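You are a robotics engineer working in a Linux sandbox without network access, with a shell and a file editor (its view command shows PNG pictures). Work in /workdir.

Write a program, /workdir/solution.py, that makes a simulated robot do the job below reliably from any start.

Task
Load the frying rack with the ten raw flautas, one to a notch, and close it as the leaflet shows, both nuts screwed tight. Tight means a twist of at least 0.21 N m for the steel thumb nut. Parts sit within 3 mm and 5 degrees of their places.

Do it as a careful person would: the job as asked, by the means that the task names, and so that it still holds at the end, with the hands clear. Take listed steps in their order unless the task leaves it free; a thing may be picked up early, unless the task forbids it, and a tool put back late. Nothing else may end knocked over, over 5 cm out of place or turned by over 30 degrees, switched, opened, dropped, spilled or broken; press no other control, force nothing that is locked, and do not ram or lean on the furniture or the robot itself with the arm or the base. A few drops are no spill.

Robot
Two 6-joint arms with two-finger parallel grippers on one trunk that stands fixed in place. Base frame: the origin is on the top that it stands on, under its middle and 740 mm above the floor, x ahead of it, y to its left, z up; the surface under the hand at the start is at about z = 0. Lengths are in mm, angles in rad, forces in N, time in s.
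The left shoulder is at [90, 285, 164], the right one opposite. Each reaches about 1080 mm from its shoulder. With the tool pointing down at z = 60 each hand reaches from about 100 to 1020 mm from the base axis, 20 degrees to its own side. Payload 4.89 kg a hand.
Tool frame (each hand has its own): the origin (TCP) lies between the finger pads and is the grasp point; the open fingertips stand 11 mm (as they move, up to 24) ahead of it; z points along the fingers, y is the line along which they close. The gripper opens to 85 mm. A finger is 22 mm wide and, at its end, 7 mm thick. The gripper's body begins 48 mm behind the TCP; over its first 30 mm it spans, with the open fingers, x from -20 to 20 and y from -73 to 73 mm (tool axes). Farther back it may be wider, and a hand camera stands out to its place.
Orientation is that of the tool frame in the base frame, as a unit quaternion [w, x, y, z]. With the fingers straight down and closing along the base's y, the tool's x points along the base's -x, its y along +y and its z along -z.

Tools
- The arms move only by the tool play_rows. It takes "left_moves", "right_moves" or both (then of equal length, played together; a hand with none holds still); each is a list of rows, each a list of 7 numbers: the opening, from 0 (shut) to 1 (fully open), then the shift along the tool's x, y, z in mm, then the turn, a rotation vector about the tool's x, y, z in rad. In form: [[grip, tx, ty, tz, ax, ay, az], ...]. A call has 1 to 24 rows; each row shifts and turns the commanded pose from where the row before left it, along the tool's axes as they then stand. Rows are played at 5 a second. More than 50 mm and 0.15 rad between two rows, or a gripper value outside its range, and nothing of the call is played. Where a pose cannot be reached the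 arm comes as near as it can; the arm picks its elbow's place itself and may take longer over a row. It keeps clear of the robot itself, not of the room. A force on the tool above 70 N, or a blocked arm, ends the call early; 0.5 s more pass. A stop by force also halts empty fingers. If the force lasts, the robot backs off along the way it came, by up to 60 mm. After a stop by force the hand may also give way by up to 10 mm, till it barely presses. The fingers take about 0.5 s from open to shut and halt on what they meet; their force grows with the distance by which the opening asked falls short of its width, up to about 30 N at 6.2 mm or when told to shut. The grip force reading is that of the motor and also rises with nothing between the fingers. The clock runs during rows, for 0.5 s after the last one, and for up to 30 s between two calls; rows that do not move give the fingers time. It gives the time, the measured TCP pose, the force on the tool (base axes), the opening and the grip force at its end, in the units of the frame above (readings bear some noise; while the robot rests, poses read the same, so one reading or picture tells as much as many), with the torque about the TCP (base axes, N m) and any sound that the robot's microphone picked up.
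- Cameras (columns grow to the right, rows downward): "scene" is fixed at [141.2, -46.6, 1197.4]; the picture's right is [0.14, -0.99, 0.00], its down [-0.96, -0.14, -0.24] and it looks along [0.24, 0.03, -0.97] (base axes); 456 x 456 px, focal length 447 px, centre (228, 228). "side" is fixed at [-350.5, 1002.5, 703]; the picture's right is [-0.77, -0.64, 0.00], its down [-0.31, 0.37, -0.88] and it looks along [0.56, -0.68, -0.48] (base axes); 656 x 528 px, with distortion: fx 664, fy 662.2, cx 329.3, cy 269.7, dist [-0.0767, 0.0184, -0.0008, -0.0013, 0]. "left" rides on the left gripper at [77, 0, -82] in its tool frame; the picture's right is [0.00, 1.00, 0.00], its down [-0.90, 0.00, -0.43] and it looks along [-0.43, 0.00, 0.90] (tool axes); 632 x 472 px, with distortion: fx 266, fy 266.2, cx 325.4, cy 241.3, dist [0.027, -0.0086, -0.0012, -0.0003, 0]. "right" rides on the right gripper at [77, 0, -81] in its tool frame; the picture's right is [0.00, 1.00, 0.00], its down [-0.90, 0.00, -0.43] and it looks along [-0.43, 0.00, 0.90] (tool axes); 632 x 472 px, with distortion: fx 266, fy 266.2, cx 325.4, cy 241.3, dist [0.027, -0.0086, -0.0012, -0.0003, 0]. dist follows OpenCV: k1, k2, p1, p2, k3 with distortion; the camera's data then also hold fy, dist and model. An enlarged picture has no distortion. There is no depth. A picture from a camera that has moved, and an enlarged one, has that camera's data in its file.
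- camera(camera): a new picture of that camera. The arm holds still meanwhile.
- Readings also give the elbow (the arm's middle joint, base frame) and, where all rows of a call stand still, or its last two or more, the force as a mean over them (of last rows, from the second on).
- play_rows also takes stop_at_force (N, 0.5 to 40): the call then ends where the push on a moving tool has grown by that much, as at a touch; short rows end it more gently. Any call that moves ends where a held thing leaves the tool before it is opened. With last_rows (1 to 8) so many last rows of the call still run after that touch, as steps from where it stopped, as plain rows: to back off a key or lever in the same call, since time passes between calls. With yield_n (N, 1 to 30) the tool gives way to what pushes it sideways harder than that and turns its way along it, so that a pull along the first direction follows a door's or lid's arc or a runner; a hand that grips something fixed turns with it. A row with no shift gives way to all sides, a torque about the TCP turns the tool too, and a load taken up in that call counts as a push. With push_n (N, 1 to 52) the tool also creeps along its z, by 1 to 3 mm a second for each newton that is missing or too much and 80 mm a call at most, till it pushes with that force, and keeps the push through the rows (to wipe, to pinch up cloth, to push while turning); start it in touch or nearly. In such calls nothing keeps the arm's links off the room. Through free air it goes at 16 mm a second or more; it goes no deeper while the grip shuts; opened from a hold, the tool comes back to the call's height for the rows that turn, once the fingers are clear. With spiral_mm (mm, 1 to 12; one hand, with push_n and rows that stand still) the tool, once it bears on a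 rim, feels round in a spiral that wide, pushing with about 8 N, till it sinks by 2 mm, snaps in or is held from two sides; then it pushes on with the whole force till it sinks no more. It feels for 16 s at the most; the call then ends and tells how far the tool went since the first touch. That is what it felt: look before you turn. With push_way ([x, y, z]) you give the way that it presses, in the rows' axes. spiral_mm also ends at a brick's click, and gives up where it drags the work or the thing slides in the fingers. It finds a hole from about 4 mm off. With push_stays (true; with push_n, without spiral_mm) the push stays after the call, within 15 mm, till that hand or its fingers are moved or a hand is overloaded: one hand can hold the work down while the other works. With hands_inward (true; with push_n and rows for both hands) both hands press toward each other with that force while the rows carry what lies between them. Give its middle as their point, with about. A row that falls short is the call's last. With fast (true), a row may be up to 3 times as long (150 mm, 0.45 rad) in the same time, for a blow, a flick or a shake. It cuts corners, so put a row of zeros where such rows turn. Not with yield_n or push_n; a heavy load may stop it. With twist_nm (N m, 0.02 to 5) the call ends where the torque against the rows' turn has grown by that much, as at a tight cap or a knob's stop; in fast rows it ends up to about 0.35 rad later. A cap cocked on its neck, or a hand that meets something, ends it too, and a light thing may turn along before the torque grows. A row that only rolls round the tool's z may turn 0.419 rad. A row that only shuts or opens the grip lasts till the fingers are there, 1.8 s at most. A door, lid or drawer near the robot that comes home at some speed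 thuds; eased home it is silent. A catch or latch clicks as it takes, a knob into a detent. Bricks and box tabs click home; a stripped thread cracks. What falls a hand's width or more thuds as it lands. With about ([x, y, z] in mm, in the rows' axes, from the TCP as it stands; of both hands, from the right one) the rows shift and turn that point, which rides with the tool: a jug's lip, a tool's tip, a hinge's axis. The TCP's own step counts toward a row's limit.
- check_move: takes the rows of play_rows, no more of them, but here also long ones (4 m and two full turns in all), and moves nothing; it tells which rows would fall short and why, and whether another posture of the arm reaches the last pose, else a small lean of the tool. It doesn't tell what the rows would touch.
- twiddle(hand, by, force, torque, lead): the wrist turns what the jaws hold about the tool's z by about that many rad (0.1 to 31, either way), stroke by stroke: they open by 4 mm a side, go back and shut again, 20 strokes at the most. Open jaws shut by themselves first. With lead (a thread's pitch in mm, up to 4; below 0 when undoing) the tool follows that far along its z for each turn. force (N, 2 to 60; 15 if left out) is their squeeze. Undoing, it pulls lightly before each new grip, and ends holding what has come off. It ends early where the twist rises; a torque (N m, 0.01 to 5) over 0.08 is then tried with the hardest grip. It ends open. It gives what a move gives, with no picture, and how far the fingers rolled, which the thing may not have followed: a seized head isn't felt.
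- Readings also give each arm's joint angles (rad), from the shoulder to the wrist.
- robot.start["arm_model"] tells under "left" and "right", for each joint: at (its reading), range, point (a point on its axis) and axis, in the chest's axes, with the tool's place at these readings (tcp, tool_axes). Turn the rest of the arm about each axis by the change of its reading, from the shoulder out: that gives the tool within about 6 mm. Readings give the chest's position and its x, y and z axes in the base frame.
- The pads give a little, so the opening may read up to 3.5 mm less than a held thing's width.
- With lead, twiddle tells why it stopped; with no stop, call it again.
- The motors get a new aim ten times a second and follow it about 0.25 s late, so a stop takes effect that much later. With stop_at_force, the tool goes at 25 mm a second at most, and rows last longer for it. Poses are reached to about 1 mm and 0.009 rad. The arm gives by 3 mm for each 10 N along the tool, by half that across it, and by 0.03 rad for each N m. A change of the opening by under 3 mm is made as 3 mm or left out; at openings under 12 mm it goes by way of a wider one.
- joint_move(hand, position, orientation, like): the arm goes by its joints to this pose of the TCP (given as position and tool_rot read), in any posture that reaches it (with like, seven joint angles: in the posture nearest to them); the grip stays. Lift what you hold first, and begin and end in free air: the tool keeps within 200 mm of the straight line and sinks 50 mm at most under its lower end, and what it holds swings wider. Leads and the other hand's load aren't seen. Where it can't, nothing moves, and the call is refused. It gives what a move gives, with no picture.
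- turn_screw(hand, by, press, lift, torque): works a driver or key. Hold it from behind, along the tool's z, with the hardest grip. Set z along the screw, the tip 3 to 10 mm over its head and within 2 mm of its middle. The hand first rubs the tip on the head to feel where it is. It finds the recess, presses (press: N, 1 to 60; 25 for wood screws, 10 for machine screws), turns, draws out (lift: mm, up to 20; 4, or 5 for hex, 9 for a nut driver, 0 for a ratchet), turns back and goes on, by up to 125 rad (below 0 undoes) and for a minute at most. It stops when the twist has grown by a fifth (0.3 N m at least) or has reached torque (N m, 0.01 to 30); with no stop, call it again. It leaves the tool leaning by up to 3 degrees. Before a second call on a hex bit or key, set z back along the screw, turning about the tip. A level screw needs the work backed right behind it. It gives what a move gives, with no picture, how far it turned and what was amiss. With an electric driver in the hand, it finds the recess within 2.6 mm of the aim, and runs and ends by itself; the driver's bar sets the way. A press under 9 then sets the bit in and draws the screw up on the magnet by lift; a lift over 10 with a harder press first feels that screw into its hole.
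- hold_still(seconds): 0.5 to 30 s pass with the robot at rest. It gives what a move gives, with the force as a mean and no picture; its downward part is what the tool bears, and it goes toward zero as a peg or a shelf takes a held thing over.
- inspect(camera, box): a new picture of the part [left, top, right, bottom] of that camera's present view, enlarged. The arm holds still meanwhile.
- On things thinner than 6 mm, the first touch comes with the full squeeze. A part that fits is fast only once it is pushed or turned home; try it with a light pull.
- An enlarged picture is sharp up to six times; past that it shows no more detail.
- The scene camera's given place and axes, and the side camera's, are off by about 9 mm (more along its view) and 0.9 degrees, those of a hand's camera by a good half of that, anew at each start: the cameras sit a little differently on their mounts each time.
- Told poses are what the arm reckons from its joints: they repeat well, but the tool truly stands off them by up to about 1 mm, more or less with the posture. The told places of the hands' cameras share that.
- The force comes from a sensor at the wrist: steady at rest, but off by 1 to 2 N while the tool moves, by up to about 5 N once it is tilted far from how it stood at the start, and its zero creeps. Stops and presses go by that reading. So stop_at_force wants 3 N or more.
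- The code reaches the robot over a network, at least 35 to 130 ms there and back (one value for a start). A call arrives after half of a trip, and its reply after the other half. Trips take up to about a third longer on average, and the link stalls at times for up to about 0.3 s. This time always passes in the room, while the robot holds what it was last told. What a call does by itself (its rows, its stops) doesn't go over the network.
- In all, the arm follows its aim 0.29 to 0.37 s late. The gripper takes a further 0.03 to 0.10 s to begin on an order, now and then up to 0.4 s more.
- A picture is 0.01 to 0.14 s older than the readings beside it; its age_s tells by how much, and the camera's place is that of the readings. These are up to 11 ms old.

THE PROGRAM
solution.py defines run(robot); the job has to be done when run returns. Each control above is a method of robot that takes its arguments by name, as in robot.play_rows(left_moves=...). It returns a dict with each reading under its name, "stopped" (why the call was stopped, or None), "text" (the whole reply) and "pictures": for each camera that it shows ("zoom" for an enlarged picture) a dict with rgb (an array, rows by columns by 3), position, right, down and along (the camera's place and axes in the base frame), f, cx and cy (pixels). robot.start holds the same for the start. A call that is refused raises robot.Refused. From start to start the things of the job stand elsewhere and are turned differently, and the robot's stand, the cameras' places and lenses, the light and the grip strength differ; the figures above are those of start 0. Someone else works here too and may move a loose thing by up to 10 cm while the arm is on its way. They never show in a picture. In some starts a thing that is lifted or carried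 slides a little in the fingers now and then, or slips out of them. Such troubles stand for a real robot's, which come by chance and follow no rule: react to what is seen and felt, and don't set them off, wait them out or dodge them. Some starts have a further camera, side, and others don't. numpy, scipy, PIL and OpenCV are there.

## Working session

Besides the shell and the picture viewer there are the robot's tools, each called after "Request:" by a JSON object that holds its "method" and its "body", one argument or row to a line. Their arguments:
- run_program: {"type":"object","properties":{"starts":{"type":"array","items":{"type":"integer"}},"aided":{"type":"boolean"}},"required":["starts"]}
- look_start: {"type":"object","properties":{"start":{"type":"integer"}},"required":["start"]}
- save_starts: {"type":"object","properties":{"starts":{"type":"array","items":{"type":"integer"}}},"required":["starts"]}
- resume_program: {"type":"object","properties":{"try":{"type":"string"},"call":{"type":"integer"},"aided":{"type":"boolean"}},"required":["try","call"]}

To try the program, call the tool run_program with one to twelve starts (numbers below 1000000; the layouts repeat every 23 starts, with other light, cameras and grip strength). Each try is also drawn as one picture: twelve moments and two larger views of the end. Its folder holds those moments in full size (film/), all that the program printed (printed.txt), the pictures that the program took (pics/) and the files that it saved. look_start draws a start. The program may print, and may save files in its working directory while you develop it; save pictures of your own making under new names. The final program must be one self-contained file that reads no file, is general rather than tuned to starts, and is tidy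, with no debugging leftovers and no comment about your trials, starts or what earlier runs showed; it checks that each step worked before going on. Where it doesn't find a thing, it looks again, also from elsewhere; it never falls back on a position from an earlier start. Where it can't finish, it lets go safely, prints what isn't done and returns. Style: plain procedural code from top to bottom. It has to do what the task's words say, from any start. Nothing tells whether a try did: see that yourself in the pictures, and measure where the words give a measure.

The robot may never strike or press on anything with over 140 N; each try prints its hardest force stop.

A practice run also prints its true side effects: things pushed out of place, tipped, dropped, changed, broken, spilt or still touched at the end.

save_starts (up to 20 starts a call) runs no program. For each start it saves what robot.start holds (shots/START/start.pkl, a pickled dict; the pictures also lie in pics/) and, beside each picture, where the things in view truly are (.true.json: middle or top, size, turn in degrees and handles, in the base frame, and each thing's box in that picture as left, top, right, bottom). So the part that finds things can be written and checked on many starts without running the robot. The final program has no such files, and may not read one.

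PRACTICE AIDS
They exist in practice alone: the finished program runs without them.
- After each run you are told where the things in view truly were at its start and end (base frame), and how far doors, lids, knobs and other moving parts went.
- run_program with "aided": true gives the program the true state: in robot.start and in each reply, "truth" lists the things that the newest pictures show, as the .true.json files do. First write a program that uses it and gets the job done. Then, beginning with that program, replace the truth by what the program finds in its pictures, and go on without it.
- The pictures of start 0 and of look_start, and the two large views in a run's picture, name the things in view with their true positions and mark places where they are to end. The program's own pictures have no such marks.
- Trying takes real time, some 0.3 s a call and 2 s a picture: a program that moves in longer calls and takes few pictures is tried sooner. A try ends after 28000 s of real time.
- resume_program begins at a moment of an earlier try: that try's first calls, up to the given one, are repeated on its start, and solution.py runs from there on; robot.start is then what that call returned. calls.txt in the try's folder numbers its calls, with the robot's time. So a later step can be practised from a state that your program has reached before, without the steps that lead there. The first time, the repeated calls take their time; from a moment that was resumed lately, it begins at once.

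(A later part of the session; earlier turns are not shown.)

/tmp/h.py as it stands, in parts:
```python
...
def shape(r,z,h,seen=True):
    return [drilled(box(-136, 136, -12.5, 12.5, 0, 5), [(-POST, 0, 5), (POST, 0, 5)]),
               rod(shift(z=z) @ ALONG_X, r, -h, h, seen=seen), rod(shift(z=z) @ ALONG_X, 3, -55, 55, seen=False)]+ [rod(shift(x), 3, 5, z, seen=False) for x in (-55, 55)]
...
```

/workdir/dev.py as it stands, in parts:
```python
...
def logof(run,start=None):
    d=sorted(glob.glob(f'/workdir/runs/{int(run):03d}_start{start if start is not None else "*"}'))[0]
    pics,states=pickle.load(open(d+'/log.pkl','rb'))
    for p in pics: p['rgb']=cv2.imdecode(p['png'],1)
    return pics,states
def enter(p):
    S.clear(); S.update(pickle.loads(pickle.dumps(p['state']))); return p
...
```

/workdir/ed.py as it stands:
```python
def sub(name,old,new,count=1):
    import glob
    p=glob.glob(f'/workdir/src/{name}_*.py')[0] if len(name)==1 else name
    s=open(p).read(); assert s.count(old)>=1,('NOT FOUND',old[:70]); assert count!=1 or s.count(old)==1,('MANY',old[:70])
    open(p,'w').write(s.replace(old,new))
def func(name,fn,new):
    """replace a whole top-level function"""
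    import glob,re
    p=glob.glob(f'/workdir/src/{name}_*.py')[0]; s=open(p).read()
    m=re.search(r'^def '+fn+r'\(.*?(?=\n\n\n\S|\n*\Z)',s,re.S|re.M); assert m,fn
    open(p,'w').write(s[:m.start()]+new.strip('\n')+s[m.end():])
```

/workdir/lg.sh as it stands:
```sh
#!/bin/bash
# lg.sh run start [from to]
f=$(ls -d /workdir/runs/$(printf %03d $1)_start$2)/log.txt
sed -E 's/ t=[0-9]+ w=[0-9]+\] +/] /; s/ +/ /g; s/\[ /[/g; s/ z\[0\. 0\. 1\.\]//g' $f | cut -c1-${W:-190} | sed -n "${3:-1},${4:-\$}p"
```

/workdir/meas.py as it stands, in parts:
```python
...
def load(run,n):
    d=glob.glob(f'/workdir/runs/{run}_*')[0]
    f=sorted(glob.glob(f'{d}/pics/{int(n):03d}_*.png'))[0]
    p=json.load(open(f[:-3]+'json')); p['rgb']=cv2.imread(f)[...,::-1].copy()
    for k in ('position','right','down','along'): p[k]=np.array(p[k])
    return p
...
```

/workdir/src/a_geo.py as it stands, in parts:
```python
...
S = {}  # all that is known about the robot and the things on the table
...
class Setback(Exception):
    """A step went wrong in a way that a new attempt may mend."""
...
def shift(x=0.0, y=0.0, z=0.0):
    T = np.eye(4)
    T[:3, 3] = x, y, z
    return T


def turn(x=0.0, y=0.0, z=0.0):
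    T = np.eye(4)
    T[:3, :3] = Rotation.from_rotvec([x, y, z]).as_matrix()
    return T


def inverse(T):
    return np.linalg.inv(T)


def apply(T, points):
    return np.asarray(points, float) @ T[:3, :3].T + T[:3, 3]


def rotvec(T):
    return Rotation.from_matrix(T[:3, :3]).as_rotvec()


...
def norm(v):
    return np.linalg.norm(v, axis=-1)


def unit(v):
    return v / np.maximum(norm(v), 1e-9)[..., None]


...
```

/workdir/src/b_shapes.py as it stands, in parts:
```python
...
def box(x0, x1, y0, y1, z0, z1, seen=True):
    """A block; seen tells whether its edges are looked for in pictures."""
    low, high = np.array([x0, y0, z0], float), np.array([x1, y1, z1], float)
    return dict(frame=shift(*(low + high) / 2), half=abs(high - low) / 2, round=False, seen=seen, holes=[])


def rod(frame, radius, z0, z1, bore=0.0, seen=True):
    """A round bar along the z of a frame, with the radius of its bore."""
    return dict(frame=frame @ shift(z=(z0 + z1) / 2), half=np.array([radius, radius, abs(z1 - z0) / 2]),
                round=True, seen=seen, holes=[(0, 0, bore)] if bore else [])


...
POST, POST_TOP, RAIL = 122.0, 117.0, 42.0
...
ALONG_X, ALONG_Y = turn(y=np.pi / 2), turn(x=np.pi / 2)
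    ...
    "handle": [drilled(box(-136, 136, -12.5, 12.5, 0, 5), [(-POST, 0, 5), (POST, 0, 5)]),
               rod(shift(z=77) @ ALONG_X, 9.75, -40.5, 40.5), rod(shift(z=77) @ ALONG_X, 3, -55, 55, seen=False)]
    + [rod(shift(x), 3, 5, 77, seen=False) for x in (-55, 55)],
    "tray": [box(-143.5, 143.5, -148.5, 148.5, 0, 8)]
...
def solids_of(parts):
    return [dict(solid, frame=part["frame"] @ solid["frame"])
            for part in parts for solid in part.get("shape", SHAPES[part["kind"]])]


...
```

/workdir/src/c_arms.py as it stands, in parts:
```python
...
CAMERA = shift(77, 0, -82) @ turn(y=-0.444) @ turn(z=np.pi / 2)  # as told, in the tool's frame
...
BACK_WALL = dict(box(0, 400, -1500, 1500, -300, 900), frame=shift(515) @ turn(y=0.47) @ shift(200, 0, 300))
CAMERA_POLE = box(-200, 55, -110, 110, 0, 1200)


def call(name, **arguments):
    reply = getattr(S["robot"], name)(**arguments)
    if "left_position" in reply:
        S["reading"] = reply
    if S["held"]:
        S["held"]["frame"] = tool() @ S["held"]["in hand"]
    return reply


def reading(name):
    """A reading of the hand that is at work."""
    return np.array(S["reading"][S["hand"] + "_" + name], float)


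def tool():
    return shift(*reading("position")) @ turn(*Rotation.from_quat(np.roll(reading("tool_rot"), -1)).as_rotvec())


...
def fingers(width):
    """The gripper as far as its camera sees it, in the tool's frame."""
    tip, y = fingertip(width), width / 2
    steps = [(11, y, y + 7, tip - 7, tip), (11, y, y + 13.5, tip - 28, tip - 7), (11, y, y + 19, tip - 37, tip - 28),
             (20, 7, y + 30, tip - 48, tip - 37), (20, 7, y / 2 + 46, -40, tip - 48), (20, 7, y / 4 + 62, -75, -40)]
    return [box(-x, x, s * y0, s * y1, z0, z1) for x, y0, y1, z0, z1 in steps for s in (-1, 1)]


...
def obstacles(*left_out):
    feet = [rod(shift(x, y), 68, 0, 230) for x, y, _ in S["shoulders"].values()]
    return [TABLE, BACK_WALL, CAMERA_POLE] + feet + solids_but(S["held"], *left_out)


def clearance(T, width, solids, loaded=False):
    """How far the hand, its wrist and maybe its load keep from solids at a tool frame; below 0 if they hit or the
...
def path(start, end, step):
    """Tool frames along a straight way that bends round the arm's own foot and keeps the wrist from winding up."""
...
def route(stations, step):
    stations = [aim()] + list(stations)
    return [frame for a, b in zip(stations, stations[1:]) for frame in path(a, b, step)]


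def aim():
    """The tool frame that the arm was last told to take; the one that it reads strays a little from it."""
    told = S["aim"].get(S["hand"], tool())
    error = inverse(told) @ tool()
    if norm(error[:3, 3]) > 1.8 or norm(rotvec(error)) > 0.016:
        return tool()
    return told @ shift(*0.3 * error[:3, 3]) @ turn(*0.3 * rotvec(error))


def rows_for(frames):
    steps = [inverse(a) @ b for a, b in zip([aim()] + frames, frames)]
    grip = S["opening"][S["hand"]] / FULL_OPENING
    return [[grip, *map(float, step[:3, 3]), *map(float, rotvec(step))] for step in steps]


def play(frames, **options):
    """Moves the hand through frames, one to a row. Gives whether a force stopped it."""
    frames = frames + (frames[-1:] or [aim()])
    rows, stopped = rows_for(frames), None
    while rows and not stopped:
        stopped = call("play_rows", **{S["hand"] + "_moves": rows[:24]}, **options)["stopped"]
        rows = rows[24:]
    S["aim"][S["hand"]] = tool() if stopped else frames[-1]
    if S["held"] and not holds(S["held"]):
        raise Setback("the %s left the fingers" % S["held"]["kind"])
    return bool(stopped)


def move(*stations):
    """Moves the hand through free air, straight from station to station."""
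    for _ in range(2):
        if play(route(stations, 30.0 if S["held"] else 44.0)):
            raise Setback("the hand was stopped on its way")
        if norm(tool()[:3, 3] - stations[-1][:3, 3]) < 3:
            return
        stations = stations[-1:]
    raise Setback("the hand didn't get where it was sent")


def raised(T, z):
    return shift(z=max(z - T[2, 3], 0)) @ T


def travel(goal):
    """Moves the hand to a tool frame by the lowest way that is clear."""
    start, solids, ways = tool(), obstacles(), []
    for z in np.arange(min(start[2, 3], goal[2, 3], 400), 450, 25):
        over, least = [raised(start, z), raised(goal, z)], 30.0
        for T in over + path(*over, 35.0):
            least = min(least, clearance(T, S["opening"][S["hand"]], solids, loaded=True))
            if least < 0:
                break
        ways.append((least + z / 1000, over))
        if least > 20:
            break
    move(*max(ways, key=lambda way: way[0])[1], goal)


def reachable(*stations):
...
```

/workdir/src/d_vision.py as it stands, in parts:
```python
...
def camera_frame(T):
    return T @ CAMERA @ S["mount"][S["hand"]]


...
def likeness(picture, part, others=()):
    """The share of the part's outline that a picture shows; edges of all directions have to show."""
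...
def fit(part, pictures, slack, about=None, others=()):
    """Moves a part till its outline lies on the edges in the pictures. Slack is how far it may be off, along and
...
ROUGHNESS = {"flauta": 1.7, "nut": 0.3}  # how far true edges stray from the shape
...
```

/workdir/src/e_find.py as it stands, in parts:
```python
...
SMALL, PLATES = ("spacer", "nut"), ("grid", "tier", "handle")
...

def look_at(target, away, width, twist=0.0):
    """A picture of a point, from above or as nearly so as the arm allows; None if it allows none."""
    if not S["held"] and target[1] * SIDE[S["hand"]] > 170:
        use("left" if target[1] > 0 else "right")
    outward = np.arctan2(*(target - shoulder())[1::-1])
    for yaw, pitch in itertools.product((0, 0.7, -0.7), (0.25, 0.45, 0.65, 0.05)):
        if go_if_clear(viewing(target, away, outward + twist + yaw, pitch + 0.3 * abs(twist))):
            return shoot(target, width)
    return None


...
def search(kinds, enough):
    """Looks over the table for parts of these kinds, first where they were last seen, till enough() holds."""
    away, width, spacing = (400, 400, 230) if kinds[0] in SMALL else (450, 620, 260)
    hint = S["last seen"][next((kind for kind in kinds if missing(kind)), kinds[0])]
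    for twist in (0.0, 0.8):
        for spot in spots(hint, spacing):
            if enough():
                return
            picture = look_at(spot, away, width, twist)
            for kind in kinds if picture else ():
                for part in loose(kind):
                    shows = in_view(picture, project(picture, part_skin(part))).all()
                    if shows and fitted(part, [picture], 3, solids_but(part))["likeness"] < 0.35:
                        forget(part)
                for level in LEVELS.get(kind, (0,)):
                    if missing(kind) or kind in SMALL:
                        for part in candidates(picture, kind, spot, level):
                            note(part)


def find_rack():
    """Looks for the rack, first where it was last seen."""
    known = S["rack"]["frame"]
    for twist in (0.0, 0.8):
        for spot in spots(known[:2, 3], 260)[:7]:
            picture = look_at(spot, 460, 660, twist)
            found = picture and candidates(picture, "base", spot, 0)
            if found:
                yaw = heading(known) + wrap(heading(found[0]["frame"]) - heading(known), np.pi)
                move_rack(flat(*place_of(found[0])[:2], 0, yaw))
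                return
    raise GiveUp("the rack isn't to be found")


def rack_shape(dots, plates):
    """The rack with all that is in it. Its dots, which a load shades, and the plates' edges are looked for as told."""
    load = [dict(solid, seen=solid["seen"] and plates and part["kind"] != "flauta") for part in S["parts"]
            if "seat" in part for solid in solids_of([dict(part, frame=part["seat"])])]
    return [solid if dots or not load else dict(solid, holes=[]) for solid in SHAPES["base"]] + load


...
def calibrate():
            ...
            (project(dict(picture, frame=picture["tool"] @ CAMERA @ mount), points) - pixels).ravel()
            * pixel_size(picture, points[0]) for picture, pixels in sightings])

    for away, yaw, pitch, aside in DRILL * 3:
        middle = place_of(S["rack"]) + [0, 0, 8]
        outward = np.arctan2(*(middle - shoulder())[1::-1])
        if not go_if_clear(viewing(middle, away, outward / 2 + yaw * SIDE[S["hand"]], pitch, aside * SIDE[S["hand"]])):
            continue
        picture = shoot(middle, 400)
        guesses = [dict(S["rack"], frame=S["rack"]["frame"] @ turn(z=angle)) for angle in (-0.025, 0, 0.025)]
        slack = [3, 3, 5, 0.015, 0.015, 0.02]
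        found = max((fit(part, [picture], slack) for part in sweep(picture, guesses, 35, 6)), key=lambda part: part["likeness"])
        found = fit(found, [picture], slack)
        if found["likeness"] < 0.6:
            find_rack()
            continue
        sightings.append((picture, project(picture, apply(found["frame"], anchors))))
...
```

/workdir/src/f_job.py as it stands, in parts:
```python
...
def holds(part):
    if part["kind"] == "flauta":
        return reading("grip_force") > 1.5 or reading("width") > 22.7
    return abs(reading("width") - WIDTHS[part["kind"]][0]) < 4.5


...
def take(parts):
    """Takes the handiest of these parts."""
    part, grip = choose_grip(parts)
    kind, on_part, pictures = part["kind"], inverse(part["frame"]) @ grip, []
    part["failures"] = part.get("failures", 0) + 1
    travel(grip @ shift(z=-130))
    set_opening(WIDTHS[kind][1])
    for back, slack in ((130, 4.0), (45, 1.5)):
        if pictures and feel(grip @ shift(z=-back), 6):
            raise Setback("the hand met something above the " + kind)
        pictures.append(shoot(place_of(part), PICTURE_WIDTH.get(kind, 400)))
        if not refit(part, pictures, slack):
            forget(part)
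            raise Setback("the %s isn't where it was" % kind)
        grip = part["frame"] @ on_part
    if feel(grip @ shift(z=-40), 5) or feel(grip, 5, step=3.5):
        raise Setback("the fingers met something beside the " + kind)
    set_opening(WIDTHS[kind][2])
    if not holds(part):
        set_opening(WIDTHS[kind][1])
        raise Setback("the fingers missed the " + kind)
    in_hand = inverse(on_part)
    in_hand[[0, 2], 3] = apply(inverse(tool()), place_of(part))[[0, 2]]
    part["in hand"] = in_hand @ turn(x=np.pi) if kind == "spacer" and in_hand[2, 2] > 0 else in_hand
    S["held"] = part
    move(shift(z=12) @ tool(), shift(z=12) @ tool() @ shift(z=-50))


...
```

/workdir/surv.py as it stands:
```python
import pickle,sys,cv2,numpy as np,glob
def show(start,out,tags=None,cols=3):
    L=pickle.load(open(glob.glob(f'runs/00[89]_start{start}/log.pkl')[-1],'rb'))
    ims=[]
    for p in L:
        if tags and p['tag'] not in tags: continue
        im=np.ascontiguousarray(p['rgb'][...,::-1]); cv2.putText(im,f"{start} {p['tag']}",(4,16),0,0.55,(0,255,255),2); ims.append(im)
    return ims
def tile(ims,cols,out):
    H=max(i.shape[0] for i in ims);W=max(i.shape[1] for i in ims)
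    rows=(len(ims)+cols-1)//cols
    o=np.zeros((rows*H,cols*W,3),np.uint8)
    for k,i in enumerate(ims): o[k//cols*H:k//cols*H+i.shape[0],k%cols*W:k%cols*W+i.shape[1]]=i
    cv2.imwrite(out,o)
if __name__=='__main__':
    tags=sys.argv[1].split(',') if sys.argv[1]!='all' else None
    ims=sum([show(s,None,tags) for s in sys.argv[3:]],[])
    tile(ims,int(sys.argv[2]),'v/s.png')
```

View /workdir/v/s.png

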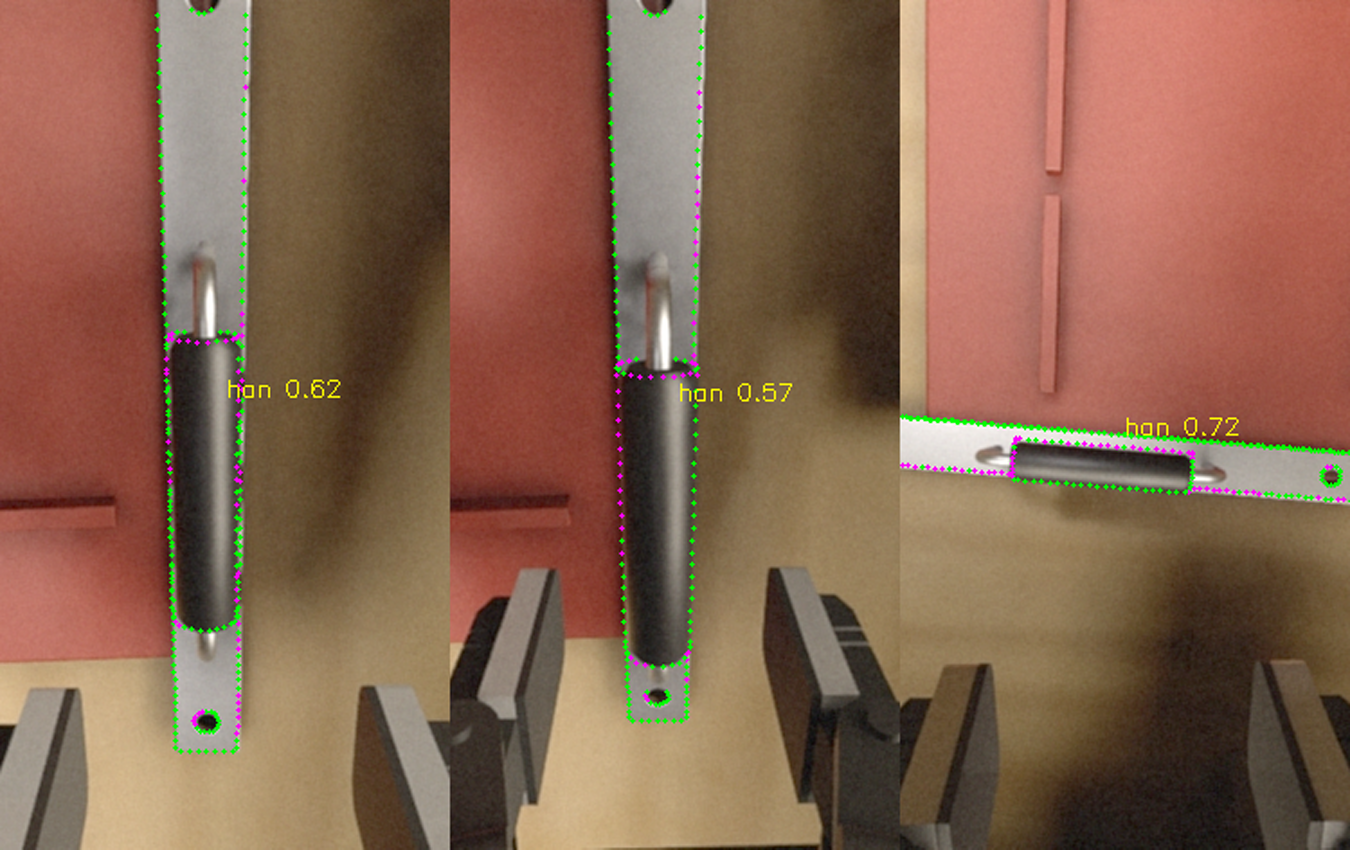

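```bash
cd /workdir; python3 - <<'EOF'
import cv2,numpy as np,pickle
ims=[]
for i in range(24):
    d=pickle.load(open(f'shots/{i}/start.pkl','rb')); im=d['pictures']['scene']['rgb'][...,::-1]
    h,w=im.shape[:2]; im=cv2.resize(im,(456,456))[100:400]; im=(255*(im/255.)**0.75).astype(np.uint8); im=cv2.resize(im,(380,250),interpolation=cv2.INTER_AREA)
    cv2.putText(im,str(i),(4,18),0,0.6,(0,255,255),2); ims.append(im)
ims+= [ims[0]*0]
cv2.imwrite('v/s.png',np.vstack([np.hstack(ims[k:k+5]) for k in range(0,25,5)]))
EOF
```

```text
(no output)
```

View /workdir/v/s.png

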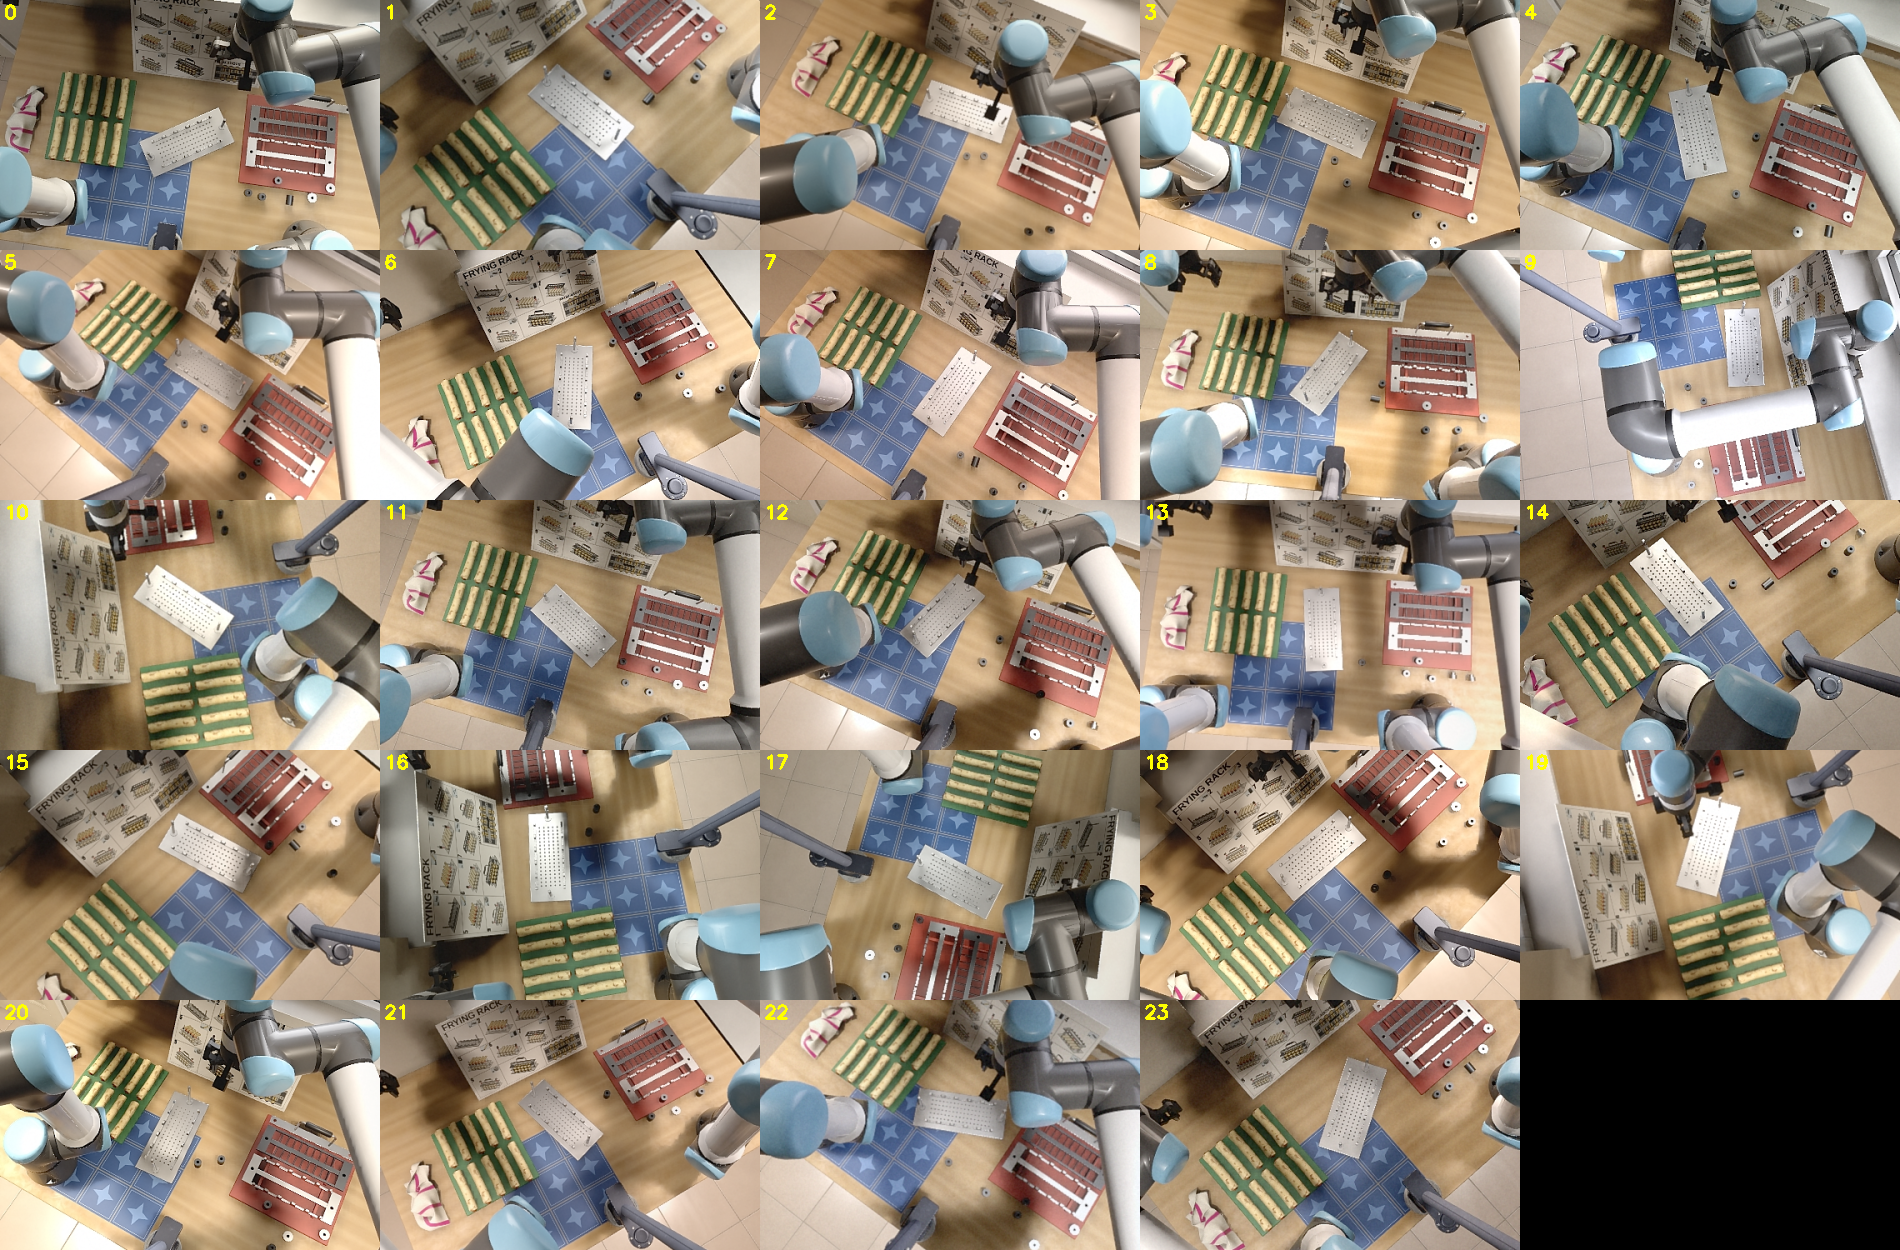

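```bash
cd /workdir; for r in 11 12 13 14; do ./lg.sh $r 0 | grep -B6 -A8 "left the tool" | cut -c1-200; done | head -40
```

```text
[365] refit -> True [pic35] flauta[427.3 346.2 18.8] yaw1.3 L0.90
[366] feel -> False at [464.5 346.3 82.5] F[-0.4 0.9 0. ] w36.7 g0.1 err[-0.47 -0.75 1.36]
[367] refit -> True [pic35, pic36] flauta[427.3 346.1 18.8] yaw1.4 z[0.01 0. 1. ] L0.76
[368] feel -> False at [463.5 347. 76.7] F[0.1 0.3 -0.3] w36.7 g0.1 err[-0.38 0.04 0.53]
[369] feel -> False at [453.4 346.4 38.8] F[1. 0.6 -0.1] w36.7 g0.0 err[-0.08 -0.31 1.25]
[370] set_opening -> 21.7 None at [453.4 346.3 38.9] F[0.7 0.8 0. ] w23.5 g6.7
[371] STOP stopped in row 4 (left hand): the held thing left the tool; the commanded pose is now the measured one [465.7 347. 100. ] [0.6 0.5 -0.4]
[371] back_off
[371] forget flauta[439.6 346.5 79.9] yaw1.0 z[0.01 -0. 1. ] L0.76
[374] travel -> T[496. 334.2 356.4] yaw-0.19 lean[0.05 0.24]
[375] look_at -> pic37 [439.64 346.54 0. ]
[375] candidates -> flauta 8: [438. 347. 20.]0.87 [429. 251. 20.]0.84
[375] forget flauta[428.5 251.6 19.9] yaw1.4 L0.84
[376] choose_grip -> left [flauta[437.6 346.7 20.3] yaw0.2 L0.87, T[463.7 346.8 39.1] yaw0.00 lean[-0. 0.26]]
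[377] travel -> T[497.1 346.9 164.8] yaw0.00 lean[-0. 0.26]
```

```bash
cd /workdir; cp -r src src_old1; python3 - <<'EOF'
from ed import *
# ---- shapes
sub('b','''rod(shift(z=77) @ ALONG_X, 9.75, -40.5, 40.5), rod(shift(z=77) @ ALONG_X, 3, -55, 55, seen=False)]
    + [rod(shift(x), 3, 5, 77, seen=False) for x in (-55, 55)],''','''rod(shift(z=76) @ ALONG_X, 9, -39.3, 39.3), rod(shift(z=76) @ ALONG_X, 3, -55, 55, seen=False)]
    + [rod(shift(x), 3, 5, 76, seen=False) for x in (-55, 55)],''')
# ---- arms
func('c','call','''
def call(name, **arguments):
    try:
        reply = getattr(S["robot"], name)(**arguments)
    except S["robot"].Refused as refusal:
        raise Setback("%s was refused: %s" % (name, refusal))
    if "left_position" in reply:
        S["reading"] = reply
    if S["held"]:
        S["held"]["frame"] = tool() @ S["held"]["in hand"]
    return reply
''')
func('c','aim','''
def aim():
    """The tool frame that the arm was last told to take; the one that it reads strays a little from it."""
    return S["aim"].setdefault(S["hand"], tool())


def reckon(share):
    """Brings the aim nearer to the reading by a share, or onto it where the two can't belong together."""
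    error = inverse(aim()) @ tool()
    if norm(error[:3, 3]) > 2.2 or norm(rotvec(error)) > 0.02:
        share = 1.0
    S["aim"][S["hand"]] = aim() @ shift(*share * error[:3, 3]) @ turn(*share * rotvec(error))
''')
func('c','play','''
def play(frames, **options):
    """Moves the hand through frames, one to a row. Gives whether a force stopped it."""
    frames = frames + (frames[-1:] or [aim()])
    rows, way, stopped = rows_for(frames), unit(frames[-1][:3, 3] - aim()[:3, 3]), None
    while rows and not stopped:
        stopped = call("play_rows", **{S["hand"] + "_moves": rows[:24]}, **options)["stopped"]
        rows = rows[24:]
    S["aim"][S["hand"]] = frames[-1]
    if stopped:
        S["aim"][S["hand"]] = shift(*way * (way @ (tool() - frames[-1])[:3, 3])) @ frames[-1]
        reckon(0.0)
    if S["held"] and not holds(S["held"]):
        raise Setback("the %s left the fingers" % S["held"]["kind"])
    return bool(stopped)
''')
func('c','move','''
def move(*stations):
    """Moves the hand through free air, straight from station to station."""
    for _ in range(2):
        if play(route(stations, 30.0 if S["held"] else 44.0)):
            raise Setback("the hand was stopped on its way")
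        reckon(0.4)
        if norm(tool()[:3, 3] - stations[-1][:3, 3]) < 3:
            return
        stations = stations[-1:]
    raise Setback("the hand didn't get where it was sent")
''')
func('c','travel','''
def travel(goal):
    """Moves the hand to a tool frame by the lowest way that is clear, wherever the rack may have got to."""
    start, solids, ways = aim(), obstacles() + [RACK_ROOM], []
    for z in np.arange(min(start[2, 3], goal[2, 3], 400), 450, 20):
        over, least = [raised(start, z), raised(goal, z)], 30.0
        for T in over + path(*over, 35.0):
            least = min(least, clearance(T, S["opening"][S["hand"]], solids, loaded=True))
            if least < 0:
                break
        ways.append((least + z / 1000, over))
        if least > 15:
            break
    move(*max(ways, key=lambda way: way[0])[1], goal)
''')
sub('c','CAMERA_POLE = box(-200, 55, -110, 110, 0, 1200)','CAMERA_POLE = box(-200, 55, -110, 110, 0, 1200)\nRACK_ROOM = box(60, 600, -350, 400, 0, POST_TOP)')
func('c','settle','@@'); sub('c','@@\n\n\n','')
# ---- vision
func('d','shoot','''
def shoot(points, margin):
    """An enlarged picture from the hand's camera that shows these points with a margin round them."""
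    points = apply(inverse(camera_frame(tool())), np.reshape(points, (-1, 3)))
    lens, depth = S["lens"][S["hand"]], np.maximum(points[:, 2:], 40.0)
    low = ((points[:, :2] - margin) * lens["f"] / depth).min(0)
    high = ((points[:, :2] + margin) * lens["f"] / depth).max(0)
    size = np.array(lens["rgb"].shape[1::-1])
    half = size * np.clip(max((high - low) / size), 1 / 6, 1) / 2
    middle = np.clip((low + high) / 2 + [lens["cx"], lens["cy"]], half, size - half)
    corners = [int(round(v)) for v in (*middle - half, *middle + half)]
    zoom = call("inspect", camera=S["hand"], box=corners)["pictures"]["zoom"]
    axes = Rotation.from_matrix(np.column_stack([zoom["right"], zoom["down"], zoom["along"]]))
    T = shift(*reading("position")) @ turn(*axes.as_rotvec()) @ turn(*-rotvec(CAMERA))
    hands = [dict(solid, frame=T @ solid["frame"], half=solid["half"] + 1) for solid in fingers(reading("width"))]
    return dict(rgb=zoom["rgb"], tool=T, frame=camera_frame(T), f=zoom["f"], hands=hands,
                centre=np.array([zoom["cx"], zoom["cy"]]) - 0.5)
''')
sub('e','def look_at(target, away, width, twist=0.0):','def look_at(target, away, margin, twist=0.0):')
sub('e','return shoot(target, width)','return shoot(target, margin)')
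sub('e','away, width, spacing = (400, 400, 230) if kinds[0] in SMALL else (450, 620, 260)','away, margin, spacing = (400, 150, 230) if kinds[0] in SMALL else (450, 230, 260)')
sub('e','look_at(spot, away, width, twist)','look_at(spot, away, margin, twist)')
sub('e','look_at(spot, 460, 660, twist)','look_at(spot, 460, 245, twist)')
sub('e','shoot(middle, 400)','shoot(middle, 150)')
EOF
cat > /tmp/fr.py <<'EOF'
exec(open('/workdir/dev.py').read())
import random
rng=np.random.default_rng(1)
def trial(p,rack,slack):
    S['rack']['frame']=rack
    others = solids_of(part for part in S["parts"] if "seat" not in part and part is not S["rack"])
    f=fit(dict(S["rack"], shape=rack_shape(True, True)), [p], [slack, slack, 0.25, 0, 0, slack / 150], others=others)
    out=[]
    for r in (0.25,0.6,1.0):
        ROUGHNESS['base']=r; out.append(likeness(p,dict(f,shape=rack_shape(False,True)),others))
    ROUGHNESS['base']=0.25
    return out
for run,ns in ((14,None),(15,[4,5,6]),(16,[2,3,8,14,15,16]),(18,[5,6,7,13,14,15])):
    pics,_=logof(run,0)
    if ns is None:
        import re
        ns=[int(m) for m in re.findall(r'follow_rack -> pic(\d+)',open('runs/014_start0/log.txt').read())][::3]
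    for n in ns:
        p=enter(pics[n]); R=S['rack']['frame'].copy()
        if S['held']: S['held']=[q for q in S['parts'] if q.get('in hand') is not None and 'seat' not in q][-1]
        t=trial(p,R,2); w=[]
        for k in range(5):
            a=rng.uniform(0,6.3); d=rng.uniform(12,60); W=shift(d*np.cos(a),d*np.sin(a))@R if k>1 else R@shift(*[(40.5,0),(15,0)][k])
            w.append(trial(p,W,2))
        print(run,n,S['held'] and S['held']['kind'],np.array(t),np.max(w,0))
EOF
python3 /tmp/fr.py
```

```text
14 2 spacer [0.44 0.52 0.73] [0.22 0.25 0.34]
14 5 spacer [0.51 0.65 0.82] [0.19 0.25 0.36]
14 10 spacer [0.44 0.54 0.66] [0.12 0.15 0.21]
14 17 tier [0.57 0.57 0.62] [0.32 0.32 0.4 ]
14 22 flauta [0.77 0.77 0.81] [0.46 0.46 0.49]
14 27 flauta [0.76 0.76 0.79] [0.43 0.43 0.47]
14 32 flauta [0.73 0.73 0.77] [0.34 0.34 0.37]
14 40 flauta [0.68 0.68 0.72] [0.27 0.27 0.3 ]
14 45 flauta [0.62 0.62 0.66] [0.24 0.24 0.26]
14 50 spacer [0.62 0.65 0.74] [0.38 0.41 0.5 ]
15 4 spacer [0.66 0.7  0.79] [0.32 0.35 0.41]
15 5 spacer [0.78 0.82 0.87] [0.26 0.3  0.35]
15 6 None [0.71 0.82 0.88] [0.21 0.26 0.3 ]
16 2 grid [0.68 0.68 0.72] [0.34 0.34 0.38]
16 3 grid [0.65 0.65 0.71] [0.32 0.32 0.36]
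16 8 None [0.63 0.63 0.69] [0.35 0.35 0.39]
16 14 handle [0.59 0.59 0.6 ] [0.45 0.45 0.47]
16 15 handle [0.6  0.6  0.64] [0.5  0.5  0.55]
16 16 None [0.6  0.6  0.65] [0.37 0.37 0.43]
18 5 nut [0.47 0.55 0.69] [0.29 0.34 0.43]
18 6 nut [0.51 0.64 0.77] [0.32 0.42 0.54]
18 7 None [0.5  0.65 0.75] [0.21 0.31 0.41]
18 13 nut [0.5  0.6  0.72] [0.34 0.37 0.44]
18 14 nut [0.58 0.7  0.83] [0.39 0.44 0.51]
18 15 None [0.56 0.74 0.84] [0.3  0.4  0.46]
```

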